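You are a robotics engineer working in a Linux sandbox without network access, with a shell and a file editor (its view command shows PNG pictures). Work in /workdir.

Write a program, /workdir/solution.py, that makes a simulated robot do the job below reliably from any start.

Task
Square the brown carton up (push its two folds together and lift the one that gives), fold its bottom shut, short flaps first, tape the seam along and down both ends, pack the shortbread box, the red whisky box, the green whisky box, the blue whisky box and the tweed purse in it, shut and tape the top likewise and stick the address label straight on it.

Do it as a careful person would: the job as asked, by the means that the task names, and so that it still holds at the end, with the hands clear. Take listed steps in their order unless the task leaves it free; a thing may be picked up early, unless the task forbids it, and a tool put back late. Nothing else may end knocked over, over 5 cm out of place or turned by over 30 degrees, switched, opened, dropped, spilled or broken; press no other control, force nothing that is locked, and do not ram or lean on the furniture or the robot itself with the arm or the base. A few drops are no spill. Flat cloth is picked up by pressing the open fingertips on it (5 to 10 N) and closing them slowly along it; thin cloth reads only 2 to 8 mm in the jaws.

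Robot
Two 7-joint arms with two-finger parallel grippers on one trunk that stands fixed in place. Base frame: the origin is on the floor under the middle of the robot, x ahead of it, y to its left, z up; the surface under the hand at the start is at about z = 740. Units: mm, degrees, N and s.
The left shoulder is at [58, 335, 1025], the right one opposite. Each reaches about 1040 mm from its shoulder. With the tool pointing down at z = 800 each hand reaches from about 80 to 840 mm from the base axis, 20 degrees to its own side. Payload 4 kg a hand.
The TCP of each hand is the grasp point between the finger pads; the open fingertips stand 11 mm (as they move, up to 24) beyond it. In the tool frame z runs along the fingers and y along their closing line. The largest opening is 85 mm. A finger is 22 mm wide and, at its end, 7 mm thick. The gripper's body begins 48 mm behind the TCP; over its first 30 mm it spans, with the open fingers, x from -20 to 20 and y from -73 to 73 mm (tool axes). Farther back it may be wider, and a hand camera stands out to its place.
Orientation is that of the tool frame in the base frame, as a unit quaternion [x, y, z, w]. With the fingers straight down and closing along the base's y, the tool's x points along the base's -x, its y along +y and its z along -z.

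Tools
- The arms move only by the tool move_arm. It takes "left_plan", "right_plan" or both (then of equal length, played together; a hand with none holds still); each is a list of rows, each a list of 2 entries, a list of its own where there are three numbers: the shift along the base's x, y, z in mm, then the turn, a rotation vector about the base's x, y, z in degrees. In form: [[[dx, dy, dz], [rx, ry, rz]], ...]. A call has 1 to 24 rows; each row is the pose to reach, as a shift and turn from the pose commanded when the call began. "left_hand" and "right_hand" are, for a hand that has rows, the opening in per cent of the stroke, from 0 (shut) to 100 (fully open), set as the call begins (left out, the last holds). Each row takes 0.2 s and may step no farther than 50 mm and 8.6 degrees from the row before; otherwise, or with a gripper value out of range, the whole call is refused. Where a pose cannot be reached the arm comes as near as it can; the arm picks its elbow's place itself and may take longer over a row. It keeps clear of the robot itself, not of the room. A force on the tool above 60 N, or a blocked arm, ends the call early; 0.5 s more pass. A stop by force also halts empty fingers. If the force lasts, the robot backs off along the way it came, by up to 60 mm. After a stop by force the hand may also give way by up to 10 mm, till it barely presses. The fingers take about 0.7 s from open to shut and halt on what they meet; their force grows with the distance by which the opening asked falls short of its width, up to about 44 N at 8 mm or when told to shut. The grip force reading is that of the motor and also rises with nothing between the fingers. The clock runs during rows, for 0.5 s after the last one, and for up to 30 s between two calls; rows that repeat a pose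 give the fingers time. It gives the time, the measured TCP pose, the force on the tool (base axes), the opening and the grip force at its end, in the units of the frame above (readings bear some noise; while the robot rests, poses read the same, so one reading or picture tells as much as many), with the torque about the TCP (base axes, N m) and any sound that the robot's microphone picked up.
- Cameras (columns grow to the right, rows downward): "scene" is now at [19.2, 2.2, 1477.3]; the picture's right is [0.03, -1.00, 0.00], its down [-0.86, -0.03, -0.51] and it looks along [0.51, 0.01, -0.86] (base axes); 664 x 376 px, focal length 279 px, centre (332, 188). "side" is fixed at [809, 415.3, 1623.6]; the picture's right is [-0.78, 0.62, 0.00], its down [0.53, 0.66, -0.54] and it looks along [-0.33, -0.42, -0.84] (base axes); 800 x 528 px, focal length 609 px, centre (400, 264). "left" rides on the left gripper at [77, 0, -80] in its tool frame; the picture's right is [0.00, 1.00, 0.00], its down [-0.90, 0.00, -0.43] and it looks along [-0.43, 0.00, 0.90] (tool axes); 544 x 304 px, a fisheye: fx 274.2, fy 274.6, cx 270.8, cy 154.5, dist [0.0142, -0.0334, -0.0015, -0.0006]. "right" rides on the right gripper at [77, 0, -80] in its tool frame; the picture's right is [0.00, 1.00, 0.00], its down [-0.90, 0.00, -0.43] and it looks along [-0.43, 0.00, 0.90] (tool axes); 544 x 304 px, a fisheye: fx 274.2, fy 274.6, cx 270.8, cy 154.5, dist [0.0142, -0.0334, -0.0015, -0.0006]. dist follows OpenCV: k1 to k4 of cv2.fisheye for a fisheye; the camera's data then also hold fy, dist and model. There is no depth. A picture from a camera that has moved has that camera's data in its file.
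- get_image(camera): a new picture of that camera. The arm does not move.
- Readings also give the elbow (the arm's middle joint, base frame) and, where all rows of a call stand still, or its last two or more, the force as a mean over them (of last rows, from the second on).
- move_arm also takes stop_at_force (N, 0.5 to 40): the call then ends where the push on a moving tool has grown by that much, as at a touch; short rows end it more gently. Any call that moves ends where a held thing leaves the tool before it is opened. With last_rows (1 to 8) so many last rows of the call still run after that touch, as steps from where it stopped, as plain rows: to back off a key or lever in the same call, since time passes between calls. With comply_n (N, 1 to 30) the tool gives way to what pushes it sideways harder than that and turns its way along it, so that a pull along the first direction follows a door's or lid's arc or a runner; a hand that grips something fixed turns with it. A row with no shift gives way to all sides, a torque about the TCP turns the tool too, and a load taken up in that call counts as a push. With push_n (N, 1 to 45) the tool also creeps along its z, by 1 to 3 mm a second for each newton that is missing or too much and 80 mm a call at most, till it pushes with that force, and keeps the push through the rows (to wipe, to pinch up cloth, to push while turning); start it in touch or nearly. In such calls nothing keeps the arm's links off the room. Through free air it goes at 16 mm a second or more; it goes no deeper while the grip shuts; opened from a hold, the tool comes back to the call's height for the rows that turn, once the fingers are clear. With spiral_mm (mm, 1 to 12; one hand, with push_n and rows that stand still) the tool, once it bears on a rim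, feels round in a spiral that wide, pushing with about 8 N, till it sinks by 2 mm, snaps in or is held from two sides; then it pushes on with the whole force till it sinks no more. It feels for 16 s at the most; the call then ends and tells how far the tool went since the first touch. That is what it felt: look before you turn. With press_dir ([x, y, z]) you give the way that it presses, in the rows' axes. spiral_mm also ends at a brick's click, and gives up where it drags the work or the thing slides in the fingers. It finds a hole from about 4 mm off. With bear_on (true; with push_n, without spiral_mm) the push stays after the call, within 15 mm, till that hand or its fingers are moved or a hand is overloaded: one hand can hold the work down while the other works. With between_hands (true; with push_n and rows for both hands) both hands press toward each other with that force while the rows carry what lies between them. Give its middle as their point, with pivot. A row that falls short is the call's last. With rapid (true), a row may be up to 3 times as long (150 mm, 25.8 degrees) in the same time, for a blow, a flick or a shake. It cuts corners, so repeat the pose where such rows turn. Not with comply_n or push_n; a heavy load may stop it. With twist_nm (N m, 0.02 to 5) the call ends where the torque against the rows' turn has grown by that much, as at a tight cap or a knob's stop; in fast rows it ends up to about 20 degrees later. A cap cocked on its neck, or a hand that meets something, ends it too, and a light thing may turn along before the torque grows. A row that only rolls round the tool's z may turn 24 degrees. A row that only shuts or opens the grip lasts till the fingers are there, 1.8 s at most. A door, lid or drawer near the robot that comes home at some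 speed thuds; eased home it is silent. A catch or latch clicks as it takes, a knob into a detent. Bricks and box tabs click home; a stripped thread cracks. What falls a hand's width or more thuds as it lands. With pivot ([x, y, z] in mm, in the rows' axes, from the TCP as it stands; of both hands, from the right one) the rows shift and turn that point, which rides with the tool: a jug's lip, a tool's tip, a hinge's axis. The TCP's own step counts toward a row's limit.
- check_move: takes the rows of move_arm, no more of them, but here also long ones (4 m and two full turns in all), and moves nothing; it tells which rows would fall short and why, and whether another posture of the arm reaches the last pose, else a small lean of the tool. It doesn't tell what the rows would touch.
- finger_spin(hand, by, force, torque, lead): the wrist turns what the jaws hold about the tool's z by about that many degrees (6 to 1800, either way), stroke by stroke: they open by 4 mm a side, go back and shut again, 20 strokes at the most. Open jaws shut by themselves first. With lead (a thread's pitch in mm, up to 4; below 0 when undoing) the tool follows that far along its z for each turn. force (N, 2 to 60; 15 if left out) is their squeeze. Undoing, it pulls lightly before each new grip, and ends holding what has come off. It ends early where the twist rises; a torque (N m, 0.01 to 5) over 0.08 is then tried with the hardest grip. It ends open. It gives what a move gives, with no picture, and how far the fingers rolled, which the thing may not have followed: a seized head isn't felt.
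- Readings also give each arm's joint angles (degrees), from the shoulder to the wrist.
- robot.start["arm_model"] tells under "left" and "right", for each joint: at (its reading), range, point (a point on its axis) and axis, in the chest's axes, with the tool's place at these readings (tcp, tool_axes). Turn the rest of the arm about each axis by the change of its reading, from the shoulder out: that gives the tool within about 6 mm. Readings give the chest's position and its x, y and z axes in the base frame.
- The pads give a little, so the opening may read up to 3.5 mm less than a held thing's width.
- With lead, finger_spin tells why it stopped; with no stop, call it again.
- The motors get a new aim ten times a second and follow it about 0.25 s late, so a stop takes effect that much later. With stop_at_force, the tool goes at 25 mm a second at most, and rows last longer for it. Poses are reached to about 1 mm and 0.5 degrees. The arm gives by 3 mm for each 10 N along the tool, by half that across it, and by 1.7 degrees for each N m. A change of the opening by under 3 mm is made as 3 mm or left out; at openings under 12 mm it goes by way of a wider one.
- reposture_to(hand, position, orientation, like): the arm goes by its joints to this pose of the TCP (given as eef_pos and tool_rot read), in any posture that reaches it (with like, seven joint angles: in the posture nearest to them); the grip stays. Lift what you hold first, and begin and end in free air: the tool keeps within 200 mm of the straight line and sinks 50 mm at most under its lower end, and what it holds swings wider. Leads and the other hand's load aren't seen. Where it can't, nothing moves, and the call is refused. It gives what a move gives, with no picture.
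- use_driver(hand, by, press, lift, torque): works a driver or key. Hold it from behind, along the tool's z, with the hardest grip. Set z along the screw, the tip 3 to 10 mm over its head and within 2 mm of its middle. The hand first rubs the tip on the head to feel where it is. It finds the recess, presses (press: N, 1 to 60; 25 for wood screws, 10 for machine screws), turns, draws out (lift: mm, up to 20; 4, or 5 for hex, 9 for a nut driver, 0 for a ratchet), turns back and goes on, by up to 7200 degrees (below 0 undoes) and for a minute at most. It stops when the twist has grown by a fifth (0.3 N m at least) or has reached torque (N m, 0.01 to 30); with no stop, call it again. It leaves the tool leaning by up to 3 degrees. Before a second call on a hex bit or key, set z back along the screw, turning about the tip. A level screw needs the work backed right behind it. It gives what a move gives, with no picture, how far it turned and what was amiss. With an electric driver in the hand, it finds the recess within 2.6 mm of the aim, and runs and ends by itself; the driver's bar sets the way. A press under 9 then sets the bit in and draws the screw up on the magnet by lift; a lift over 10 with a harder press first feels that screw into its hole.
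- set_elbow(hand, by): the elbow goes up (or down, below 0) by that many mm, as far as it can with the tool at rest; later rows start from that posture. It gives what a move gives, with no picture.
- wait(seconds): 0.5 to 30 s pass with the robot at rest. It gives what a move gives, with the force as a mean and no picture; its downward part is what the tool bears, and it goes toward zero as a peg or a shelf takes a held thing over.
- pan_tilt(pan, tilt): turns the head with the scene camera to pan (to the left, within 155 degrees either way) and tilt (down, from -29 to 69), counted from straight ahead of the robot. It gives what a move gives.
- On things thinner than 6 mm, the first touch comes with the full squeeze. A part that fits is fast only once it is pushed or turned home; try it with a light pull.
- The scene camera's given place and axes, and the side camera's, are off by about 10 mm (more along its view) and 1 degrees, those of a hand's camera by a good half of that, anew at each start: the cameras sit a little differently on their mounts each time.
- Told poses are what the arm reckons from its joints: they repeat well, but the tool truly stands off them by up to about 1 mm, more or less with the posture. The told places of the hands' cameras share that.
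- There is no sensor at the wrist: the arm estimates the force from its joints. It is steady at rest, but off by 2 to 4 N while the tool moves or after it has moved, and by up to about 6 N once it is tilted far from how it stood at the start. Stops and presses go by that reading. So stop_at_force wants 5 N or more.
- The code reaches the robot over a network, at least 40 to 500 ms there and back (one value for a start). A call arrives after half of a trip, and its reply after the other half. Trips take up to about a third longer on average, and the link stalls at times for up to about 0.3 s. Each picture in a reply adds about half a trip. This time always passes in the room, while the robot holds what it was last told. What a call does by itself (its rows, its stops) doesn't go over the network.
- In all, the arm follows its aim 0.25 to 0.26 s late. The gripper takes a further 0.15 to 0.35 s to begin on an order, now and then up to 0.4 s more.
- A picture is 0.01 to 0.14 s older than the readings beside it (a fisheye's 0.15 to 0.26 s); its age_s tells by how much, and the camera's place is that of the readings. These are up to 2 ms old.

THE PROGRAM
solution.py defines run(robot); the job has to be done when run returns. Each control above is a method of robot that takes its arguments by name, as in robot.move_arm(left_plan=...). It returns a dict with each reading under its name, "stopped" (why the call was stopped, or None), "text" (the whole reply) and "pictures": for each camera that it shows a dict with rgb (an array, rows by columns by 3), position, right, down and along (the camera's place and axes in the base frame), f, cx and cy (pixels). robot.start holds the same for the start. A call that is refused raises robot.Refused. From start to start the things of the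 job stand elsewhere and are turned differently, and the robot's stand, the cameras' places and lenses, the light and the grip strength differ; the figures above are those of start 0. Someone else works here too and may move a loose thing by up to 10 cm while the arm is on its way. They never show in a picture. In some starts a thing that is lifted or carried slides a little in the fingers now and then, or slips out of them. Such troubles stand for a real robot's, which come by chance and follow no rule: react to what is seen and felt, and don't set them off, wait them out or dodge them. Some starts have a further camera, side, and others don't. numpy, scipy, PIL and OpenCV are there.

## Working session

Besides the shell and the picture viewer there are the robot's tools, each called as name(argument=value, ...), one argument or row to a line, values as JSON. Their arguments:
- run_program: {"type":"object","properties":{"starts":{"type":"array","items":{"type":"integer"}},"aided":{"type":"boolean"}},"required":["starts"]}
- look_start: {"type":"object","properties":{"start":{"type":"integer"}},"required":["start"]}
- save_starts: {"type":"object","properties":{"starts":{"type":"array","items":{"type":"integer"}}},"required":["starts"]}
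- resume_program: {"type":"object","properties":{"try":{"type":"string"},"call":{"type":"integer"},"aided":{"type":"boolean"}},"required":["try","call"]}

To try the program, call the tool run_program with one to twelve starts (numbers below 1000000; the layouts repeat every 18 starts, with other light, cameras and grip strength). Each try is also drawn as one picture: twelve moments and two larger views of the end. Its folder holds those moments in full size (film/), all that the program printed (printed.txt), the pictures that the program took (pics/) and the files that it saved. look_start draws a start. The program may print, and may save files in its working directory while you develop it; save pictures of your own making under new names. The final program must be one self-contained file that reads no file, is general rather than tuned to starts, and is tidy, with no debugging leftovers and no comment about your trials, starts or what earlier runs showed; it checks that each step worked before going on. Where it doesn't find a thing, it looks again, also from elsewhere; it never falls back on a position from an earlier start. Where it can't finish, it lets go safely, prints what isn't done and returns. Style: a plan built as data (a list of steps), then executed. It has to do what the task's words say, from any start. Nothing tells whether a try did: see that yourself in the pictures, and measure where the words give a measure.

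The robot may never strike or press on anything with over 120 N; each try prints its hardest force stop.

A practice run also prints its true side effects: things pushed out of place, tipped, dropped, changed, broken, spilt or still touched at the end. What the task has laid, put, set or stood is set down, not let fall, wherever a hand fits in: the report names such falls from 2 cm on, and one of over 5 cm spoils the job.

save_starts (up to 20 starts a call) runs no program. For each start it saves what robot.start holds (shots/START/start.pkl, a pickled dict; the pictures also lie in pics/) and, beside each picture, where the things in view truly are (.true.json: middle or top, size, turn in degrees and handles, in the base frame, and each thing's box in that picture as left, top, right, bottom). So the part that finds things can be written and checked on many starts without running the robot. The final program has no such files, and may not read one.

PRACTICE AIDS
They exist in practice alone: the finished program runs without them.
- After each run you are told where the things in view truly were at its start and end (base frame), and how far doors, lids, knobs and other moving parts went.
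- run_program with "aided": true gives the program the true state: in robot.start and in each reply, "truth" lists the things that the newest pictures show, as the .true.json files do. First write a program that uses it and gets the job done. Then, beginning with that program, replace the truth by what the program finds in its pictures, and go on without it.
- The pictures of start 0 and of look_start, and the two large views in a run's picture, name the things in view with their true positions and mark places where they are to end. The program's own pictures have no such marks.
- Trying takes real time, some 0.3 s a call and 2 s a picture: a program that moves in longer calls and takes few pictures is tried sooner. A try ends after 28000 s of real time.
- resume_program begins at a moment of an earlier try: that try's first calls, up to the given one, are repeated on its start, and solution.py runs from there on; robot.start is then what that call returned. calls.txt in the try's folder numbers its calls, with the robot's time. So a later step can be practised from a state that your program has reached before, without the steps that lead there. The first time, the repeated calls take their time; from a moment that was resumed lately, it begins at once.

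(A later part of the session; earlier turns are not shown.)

```bash
cd /workdir && ls && wc -l src/*.py
```

```text
camu.py
chk.py
crop.py
dev.json
droop.py
ed.py
kin.py
kstudy.py
kstudy10.py
kstudy11.py
kstudy2.py
kstudy3.py
kstudy4.py
kstudy5.py
kstudy6.py
kstudy7.py
kstudy8.py
kstudy9.py
lay.py
laydraw.py
layouts.json
lg.sh
lib0.py
mk.py
mock.py
mock2.sh
mont.py
pics
post.py
pre.py
runs
shots
solution.py
src
src_v5
start0
t1.py
t2.py
t3.py
t4.py
t5.py
t6.py
t6b.py
t7.py
t8.py
tab.py
tri.py
v
  437 src/a_core.py
  124 src/b_truth.py
  657 src/c_job.py
  114 src/dev.py
 1332 total
```

```bash
cd /workdir && cat src/a_core.py
```

```text
import re
from itertools import product

import cv2
import numpy as np
from scipy import ndimage, optimize
from scipy.spatial.transform import Rotation

X, Y, Z = np.eye(3)
HANDS = ("left", "right")
SIDE = {"left": 1, "right": -1}
TABLE = 740.0
FURNITURE = [  # corners, counted from the table's front edge: depth, to the left, height
    ((0, -1200, -100), (900, 1200, 0)), ((690, -1200, 0), (900, 1200, 1200)),  # table and wall
    ((372, -400, 460), (900, -95, 580)), ((535, -180, 350), (900, 140, 410)),  # wall lamps
    ((425, 440, 0), (900, 1200, 275)), ((255, 400, 0), (900, 1200, 80)),  # other people's work
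    ((255, 620, 0), (900, 1200, 220)), ((40, -1200, 0), (340, -400, 50)),
    ((175, -1200, 0), (340, -408, 148)), ((80, -1200, 0), (900, -660, 340))]
LONG, SHORT, FLAP, CARD = 220.0, 150.0, 75.0, 3.0  # the carton, inside its walls
HALF = np.array([LONG / 2 + CARD, SHORT / 2 + CARD, 50.5])
GOODS = {"shortbread box": (110, 55, 36), "red whisky box": (110, 36, 36), "green whisky box": (110, 36, 36),
         "blue whisky box": (110, 36, 36), "tweed purse": (90, 56, 24)}


class Trouble(Exception):
    """A step did not work out."""


# ---------------------------------------------------------------- geometry

def vec(*v):
    return np.array(v, float)


def norm(v):
    return np.linalg.norm(v, axis=-1)


def unit(v):
    return v / norm(v)[..., None]


def sin(deg):
    return np.sin(np.radians(deg))


def cos(deg):
    return np.cos(np.radians(deg))


def wrap(deg, period=360):
    return (deg + period / 2) % period - period / 2


def turn(axis, deg):
    return Rotation.from_rotvec(unit(axis) * np.radians(deg)).as_matrix()


def axes(z, x):
    """Axes with this z, and with x as near to the given x as may be."""
    z = unit(z)
    x = unit(x - z * (x @ z))
    return np.c_[x, np.cross(z, x), z]


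def pose(p=(0, 0, 0), rot=np.eye(3)):
    out = np.eye(4)
    out[:3, :3], out[:3, 3] = rot, p
    return out


def flat_pose(x, y, yaw, z=TABLE):
    return pose((x, y, z), turn(Z, yaw))


def yaw_of(frame):
    return np.degrees(np.arctan2(frame[1, 0], frame[0, 0]))


def shifted(frame, by):
    return pose(by) @ frame


def at(frame, points):
    return np.asarray(points, float) @ frame[:3, :3].T + frame[:3, 3]


def inv(frame):
    return np.linalg.inv(frame)


def difference(a, b):
    """Shift (mm) and rotation vector (degrees) that lead from pose a to pose b."""
    spin = Rotation.from_matrix(b[:3, :3] @ a[:3, :3].T).as_rotvec()
    return b[:3, 3] - a[:3, 3], np.degrees(spin)


def between(a, b, part):
    shift, spin = difference(a, b)
    rot = Rotation.from_rotvec(np.radians(spin) * part).as_matrix()
    return pose(a[:3, 3] + shift * part, rot @ a[:3, :3])


def subdivide(paths, step, degrees):
    """Cuts paths of equal length into rows that stay in step with one another."""
    rows = [[] for _ in paths]
    for i in range(1, len(paths[0])):
        legs = [difference(p[i - 1], p[i]) for p in paths]
        n = max(1, *(int(np.ceil(max(norm(s) / step, norm(r) / degrees) - 1e-6)) for s, r in legs))
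        for out, p in zip(rows, paths):
            out += [between(p[i - 1], p[i], (j + 1) / n) for j in range(n)]
    return rows


def tip_reach(width):
    """How far the fingertips stand beyond the TCP at this opening."""
    return 23.5 - 0.92 * (56.9 - np.sqrt(57.15 ** 2 - (width / 2 - 5) ** 2))


def tip_pose(point, rot, width=0):
    """The tool's pose with the middle between its fingertips at this point."""
    return pose(point - rot[:, 2] * tip_reach(width), rot)


def viewpoint(eye, target, up):
    """The tool's pose in which its camera looks from eye at target."""
    along = unit(target - eye)
    return pose(eye, axes(along, np.cross(along, up))) @ inv(pose((77, 0, -80), axes(vec(-0.43, 0, 0.9), Y)))


# ---------------------------------------------------------------- arm model

LOW = vec(-175, -126, -175, 12, -175, -117, -175)
HIGH = vec(175, 126, 175, 145, 175, 117, 175)
SENSE = {"left": vec(-1, 1, 1, 1, 1, 1, 1), "right": vec(1, 1, -1, 1, -1, 1, -1)}
SHOULDER = {"left": vec(60, 330, 1025), "right": vec(60, -330, 1025)}
UPPER_ARM, FOREARM, HAND = 420.8, 314.4, 309.5
FLANGE = np.diag([-1.0, -1.0, 1.0])
HAND_BALLS = np.array([  # x, y, z and radius in the tool frame
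    (0, 30, 0, 22), (0, -30, 0, 22), (0, 48, -55, 26), (0, -48, -55, 26), (0, 0, -85, 42),
    (78, 0, -97, 26), (-36, 0, -103, 26), (55, 22, -155, 34), (55, -22, -155, 34),
    (0, 0, -135, 42), (0, 0, -190, 46), (0, 0, -250, 48)], float)


def joint_turn(angle, about_y):
    c, s, o, i = np.cos(angle), np.sin(angle), 0 * angle, 0 * angle + 1
    terms = [c, o, s, o, i, o, -s, o, c] if about_y else [c, -s, o, s, c, o, o, o, i]
    return np.stack(terms, -1).reshape(np.shape(angle) + (3, 3))


def forward(hand, q):
    """TCP, tool axes, elbow, wrist and joint axes for any array of postures."""
    angle = np.radians(q) * SENSE[hand]
    rot, links, joint_axes = np.eye(3), [], []
    for j in range(7):
        rot = rot @ joint_turn(angle[..., j], j % 2)
        links.append(rot[..., 2])
        joint_axes.append(rot[..., 1 if j % 2 else 2] * SENSE[hand][j])
    elbow = SHOULDER[hand] + UPPER_ARM * links[1]
    wrist = elbow + FOREARM * links[3]
    return wrist + HAND * links[6], rot @ FLANGE, elbow, wrist, np.stack(joint_axes, -2)


def tool_at(hand, q):
    return pose(*forward(hand, q)[:2])


def postures(hand, goal, step=6):
    """All postures within the joint ranges that give this pose, one per step of the elbow."""
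    span = goal[:3, 3] - HAND * goal[:3, 2] - SHOULDER[hand]
    d = norm(span)
    bend = (d * d - UPPER_ARM ** 2 - FOREARM ** 2) / (2 * UPPER_ARM * FOREARM)
    if abs(bend) > 1:
        return np.zeros((0, 7))
    swing = np.radians(np.arange(-180, 180, step))[:, None]
    ring = axes(span, Z + 1e-6 * X)
    along = (UPPER_ARM ** 2 + d * d - FOREARM ** 2) / (2 * d)
    out = np.sqrt(UPPER_ARM ** 2 - along ** 2) * (np.cos(swing) * ring[:, 0] + np.sin(swing) * ring[:, 1])
    upper = (along * ring[:, 2] + out) / UPPER_ARM
    fore = (span - upper * UPPER_ARM) / FOREARM
    q4 = np.full(len(upper), np.arccos(bend))
    q2, q1 = np.arccos(np.clip(upper[:, 2], -1, 1)), np.arctan2(upper[:, 1], upper[:, 0])
    rot = joint_turn(q1, 0) @ joint_turn(q2, 1)
    local = np.einsum("nji,nj->ni", rot, fore)
    q3 = np.arctan2(local[:, 1], local[:, 0])
    rest = (rot @ joint_turn(q3, 0) @ joint_turn(q4, 1)).transpose(0, 2, 1) @ goal[:3, :3] @ FLANGE
    found = []
    for s in (1, -1):
        q5 = np.arctan2(s * rest[:, 1, 2], s * rest[:, 0, 2])
        q6 = s * np.arccos(np.clip(rest[:, 2, 2], -1, 1))
        q7 = np.arctan2(s * rest[:, 2, 1], -s * rest[:, 2, 0])
        found.append(np.degrees(np.stack([q1, q2, q3, q4, q5, q6, q7], -1)) * SENSE[hand])
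    q = np.concatenate(found)
    return q[joint_margin(q) >= 0]


def follow(hand, q, rows):
    """The postures through which rows take the arm, and by how much it misses them."""
    track, miss = [q], np.zeros(q.shape[:-1])
    for row in rows:
        for _ in range(3):
            tcp, rot, elbow, wrist, joint_axes = forward(hand, q)
            pivots = np.stack([SHOULDER[hand] + 0 * elbow] * 3 + [elbow] * 2 + [wrist] * 2, -2)
            jac = np.concatenate([np.cross(joint_axes, tcp[..., None, :] - pivots) / 300, joint_axes], -1)
            spin = np.cross(np.swapaxes(rot, -1, -2), row[:3, :3].T).sum(-2) / 2
            error = np.concatenate([(row[:3, 3] - tcp) / 300, spin], -1)
            gram = np.swapaxes(jac, -1, -2) @ jac + 1e-3 * np.eye(6)
            q = q + np.degrees(jac @ np.linalg.solve(gram, error[..., None]))[..., 0]
        track.append(q)
        miss = np.maximum(miss, 300 * norm(error))
    return np.array(track), miss


def joint_margin(q):
    return np.minimum(q - LOW, HIGH - q).min(-1)


def arm_balls(hand, q, load=()):
    """Balls that cover the links (the first ten), the hand and what it holds."""
    tcp, rot, elbow, wrist, _ = forward(hand, q)
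    links = [SHOULDER[hand] + (elbow - SHOULDER[hand]) * f for f in (0.35, 0.55, 0.75, 1)]
    links += [elbow + (wrist - elbow) * f for f in (0.22, 0.42, 0.62, 0.8, 1)] + [wrist + 55 * rot[..., 2]]
    carried = np.vstack([HAND_BALLS, *load])
    held = tcp[..., None, :] + carried[:, :3] @ np.swapaxes(rot, -1, -2)
    radii = np.r_[55, 55, 58, 68, 52, 48, 48, 50, 60, 48, carried[:, 3]]
    return np.concatenate([np.stack(links, -2), held], -2), radii


def block(frame, low, high):
    """An obstacle: the space between two corners given in a frame."""
    low, high = vec(*low), vec(*high)
    return inv(frame @ pose((low + high) / 2)), (high - low) / 2


def distance_to(blocks, points):
    least = np.full(points.shape[:-1], 1e3)
    for into, half in blocks:
        d = np.abs(at(into, points)) - half
        least = np.minimum(least, norm(np.maximum(d, 0)) + np.minimum(d.max(-1), 0))
    return least


OWN_BODY = [block(pose(), (-60, -45, 700), (45, 45, 1420)), block(pose(), (-70, -100, 1420), (70, 100, 1560)),
            block(pose(), (-200, -420, 600), (140, 420, 745))]
OUT_OF_BOUNDS = [block(pose(), (150, -1200, 600), (1200, 1200, TABLE + 40)),
                 block(pose(), (800, -1200, 1250), (1200, 1200, 2000)),
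                 block(pose(), (-900, -1200, 1650), (1200, 1200, 2400))]


# ---------------------------------------------------------------- moving the arms

class Arms:
    """Moves the arms to absolute poses, in postures that keep clear of the obstacles."""

    def __init__(self, robot):
        self.robot, self.state = robot, robot.start
        self.aim = {h: self.tool(h) for h in HANDS}
        self.load = {h: [] for h in HANDS}  # balls that cover what a hand holds
        self.random = np.random.default_rng(0)

    def tool(self, hand):
        return pose(self.state[hand + "_eef_pos"], Rotation.from_quat(self.state[hand + "_tool_rot"]).as_matrix())

    def joints(self, hand):
        return vec(*self.state[hand + "_joint angles"])

    def force(self, hand):
        return vec(*self.state[hand + "_ft_force"])

    def width(self, hand):
        return self.state[hand + "_grip_width"]

    def wait(self, seconds):
        self.state = self.robot.wait(seconds=seconds)

    def grip(self, **widths):
        self.move(**{h: self.aim[h] for h in widths}, **{h + "_width": w for h, w in widths.items()}, hold=3)

    def move(self, left=None, right=None, left_width=None, right_width=None, step=40, degrees=7, hold=0,
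             may_stop=False, **options):
        """Runs through the given poses. Returns why it stopped, which is trouble unless may_stop."""
        goals = {h: g if isinstance(g, list) else [g] for h, g in zip(HANDS, (left, right)) if g is not None}
        rows = subdivide([[self.aim[h], *g] for h, g in goals.items()], step, degrees)
        rows = {h: r + r[-1:] * hold for h, r in zip(goals, rows)}
        grips = {h + "_hand": float(np.clip(w / 0.85, 0, 100))
                 for h, w in zip(HANDS, (left_width, right_width)) if w is not None}
        stopped = None
        while not stopped and all(rows.values()):
            plans = {h + "_plan": [[v.tolist() for v in difference(self.aim[h], row)] for row in r[:24]]
                     for h, r in rows.items()}
            self.state = self.robot.move_arm(**plans, **grips, **options)
            stopped, done, grips = self.state["stopped"], 24, {}
            self.report()
            for h, r in rows.items():
                self.aim[h] = r[:24][-1]
                off = norm(self.aim[h][:3, 3] - self.tool(h)[:3, 3])
                if off > 15 and not stopped and "push_n" not in options:
                    stopped = f"the {h} hand fell short"
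                if stopped or "push_n" in options or (off > 2 and norm(self.force(h)) < 5):
                    self.aim[h] = self.tool(h)
            if stopped and "left the tool" in stopped and not any(self.load[h] for h in rows):
                stopped, done = None, max(1, int(re.search(r"row (\d+)", self.state["text"]).group(1)) - 1)
                done = min(done, len(next(iter(rows.values()))))
                rest = subdivide([[self.aim[h], *r[done:]] for h, r in rows.items()], 49, 8.4)
                rows, done = dict(zip(rows, rest)), 0
            rows = {h: r[done:] for h, r in rows.items()}
        if stopped and not may_stop:
            raise Trouble(stopped)
        return stopped

    def report(self):
        pass

    def clearance(self, hand, q, links_only=False, other_arm=True):
        """The least gap between the arm in these postures and anything else."""
        centres, radii = arm_balls(hand, q, self.load[hand])
        other = HANDS[hand == "left"]
        blocks = OWN_BODY + [block(pose(SHOULDER[other]), (-45, -45, -290), (45, 45, 45))] + self.obstacles()
        if links_only:
            centres, radii = centres[..., :10, :], radii[:10]
        else:
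            blocks += OUT_OF_BOUNDS
        gap = (distance_to(blocks, centres) - radii).min(-1)
        own_base = [block(pose(SHOULDER[hand]), (-45, -45, -290), (45, 45, 45))]
        gap = np.minimum(gap, (distance_to(own_base, centres[..., 6:, :]) - radii[6:]).min(-1))
        if other_arm:
            theirs, their_radii = arm_balls(other, self.joints(other), self.load[other])
            squares = (centres ** 2).sum(-1)[..., None] - 2 * centres @ theirs.T + (theirs ** 2).sum(-1)
            gap = np.minimum(gap, (np.sqrt(np.abs(squares)) - their_radii - radii[:, None]).min((-1, -2)))
        return gap

    def rate(self, hand, path, push=None, lane=()):
        """Postures to begin a path in, the best first, and their costs; under 100 is sound.

        At the path's end the arm is to be strong along push, and to leave the blocks of lane free."""
        q = postures(hand, path[0])
        if not len(q):
            return q, np.array([1e4])
        track, miss = follow(hand, q, subdivide([path], 45, 9)[0])
        _, rot, elbow, _, joint_axes = forward(hand, track)
        outward = SIDE[hand] * elbow[..., 1]
        cost = 0.25 * np.maximum(0, 24 - joint_margin(track).min(0)) ** 2 + 10 * np.maximum(0, miss - 1)
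        cost += 0.08 * np.maximum(0, 35 - self.clearance(hand, track, True, False).min(0)) ** 2
        cost += 0.1 * np.maximum(0, 330 - outward).max(0) + 0.02 * np.maximum(0, outward - 450).max(0)
        cost += 0.05 * np.maximum(0, 1150 - elbow[..., 2]).max(0) + 0.1 * np.maximum(0, -elbow[..., 0]).max(0)
        cost += 0.5 * np.maximum(0, np.abs(np.diff(track, axis=0)).max((0, 2), initial=0) - 12)
        if lane:
            centres, radii = arm_balls(hand, track[-1])
            cost += 0.05 * np.maximum(0, 50 - (distance_to(lane, centres) - radii)[:, :10].min(1)) ** 2
        if push is not None:
            lever = np.abs(np.cross(joint_axes[-1, :, 4:6], (HAND + 24) * rot[-1, :, None, :, 2]) @ push).max(-1)
            cost += 3 * np.maximum(0, 50 - 9000 / lever)
        order = np.argsort(cost + 0.15 * np.abs(q - self.joints(hand)).max(1))
        return q[order], cost[order]

    def route(self, hand, goal):
        """Postures that lead to the goal by straight joint moves which keep clear, or None."""
        ends = np.array([self.joints(hand), goal])
        end_gaps = self.clearance(hand, ends)

        def free(a, b):
            q = np.linspace(a, b, int(np.abs(a - b).max() / 6) + 4)[1:-1]
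            need = np.minimum(22, (end_gaps - 4 + 0.6 * np.abs(q[..., None, :] - ends).max(-1)).min(-1))
            return (self.clearance(hand, q) >= need).all(0)

        if free(ends[0], ends[1]):
            return [goal]
        ready = vec(-10, 10, -10 * SIDE[hand], 105, 0, 62, 0)
        trees = [[[q]] for q in ends]
        for spread in (8, 12, 20, 20, 30, 30, 40, 40, 50, 50) * 2:
            seeds = [np.array([branch[-1] for branch in tree]) for tree in trees]
            a, b = (s[self.random.integers(len(s), size=150)] for s in seeds)
            via = a + (b - a) * self.random.uniform(-0.2, 1.2, (150, 1)).clip(0, 1)
            via += (ready - via) * self.random.random((150, 1)) ** 2 * (1, 1, 1, 1, 1, 1, 0)
            via = np.clip(via + self.random.normal(0, spread, via.shape), LOW + 10, HIGH - 10)
            via = via[self.clearance(hand, via) > 25]
            if not len(via):
                continue
            nearest = [norm(via[:, None] - s).argmin(1) for s in seeds]
            linked = [free(s[n], via) for s, n in zip(seeds, nearest)]
            ways = [trees[0][nearest[0][i]] + [via[i]] + trees[1][nearest[1][i]][::-1]
                    for i in np.flatnonzero(linked[0] & linked[1])]
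            if ways:
                way = min(ways, key=lambda w: norm(np.diff(w, axis=0)).sum())
                for i in range(len(way) - 2, 0, -1):
                    if free(way[i - 1], way[i + 1]):
                        del way[i]
                return way[1:]
            for tree, near, ok in zip(trees, nearest, linked):
                tree += [tree[near[i]] + [via[i]] for i in np.flatnonzero(ok)]
        return None

    def reposture(self, hand, q, goal=None, splits=2):
        """A straight joint move, cut into pieces along which the tool stays near a straight line."""
        start = self.joints(hand)
        tcp = forward(hand, np.linspace(start, q, 15))[0]
        bow = norm(tcp - np.linspace(tcp[0], tcp[-1], 15)).max()
        if bow < 150 and tcp[:, 2].min() > min(tcp[0, 2], tcp[-1, 2]) - 30:
            end = tool_at(hand, q) if goal is None else goal
            try:
                self.state = self.robot.reposture_to(hand=hand, position=end[:3, 3].tolist(), like=q.tolist(),
                                                     orientation=Rotation.from_matrix(end[:3, :3]).as_quat().tolist())
            except self.robot.Refused:
                splits -= 1
            else:
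                self.report()
                self.aim[hand] = self.tool(hand)
                if self.state["stopped"]:
                    raise Trouble(self.state["stopped"])
                return True
        return splits >= 0 and self.reposture(hand, start + 0.45 * (q - start), None, splits) \
            and self.reposture(hand, q, goal, splits)

    def travel(self, hand, *path, then=(), **needs):
        """Goes to the first pose of a path, in a posture from which the rest of it can be followed."""
        q, cost = self.rate(hand, list(path), **needs)
        if len(then) and len(q):
            cost = cost + 0.4 * np.abs(q - then).max(1)
            q, cost = q[np.argsort(cost)], np.sort(cost)
        for goal in list(q[cost < min(cost[0] + 40, 500)][:3]) * 2 if len(q) else ():
            legs = self.route(hand, goal)
            if legs and all(self.reposture(hand, via) for via in legs[:-1]) and self.reposture(hand, goal, path[0]):
                return
        raise Trouble(f"the {hand} arm finds no way")

    def travel_both(self, paths):
        q = self.rate("left", paths["left"])[0][:1]
        if (self.clearance("left", q) < np.minimum(10, self.clearance("left", q, other_arm=False))).any():
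            self.park("right")
        for h in HANDS:
            self.travel(h, *paths[h])

    def park(self, *hands):
        for h in hands:
            rest = pose((330, SIDE[h] * 400, 1080), axes(-Z, -X))
            if norm(self.tool(h)[:3, 3] - rest[:3, 3]) > 20:
                self.travel(h, rest)
```

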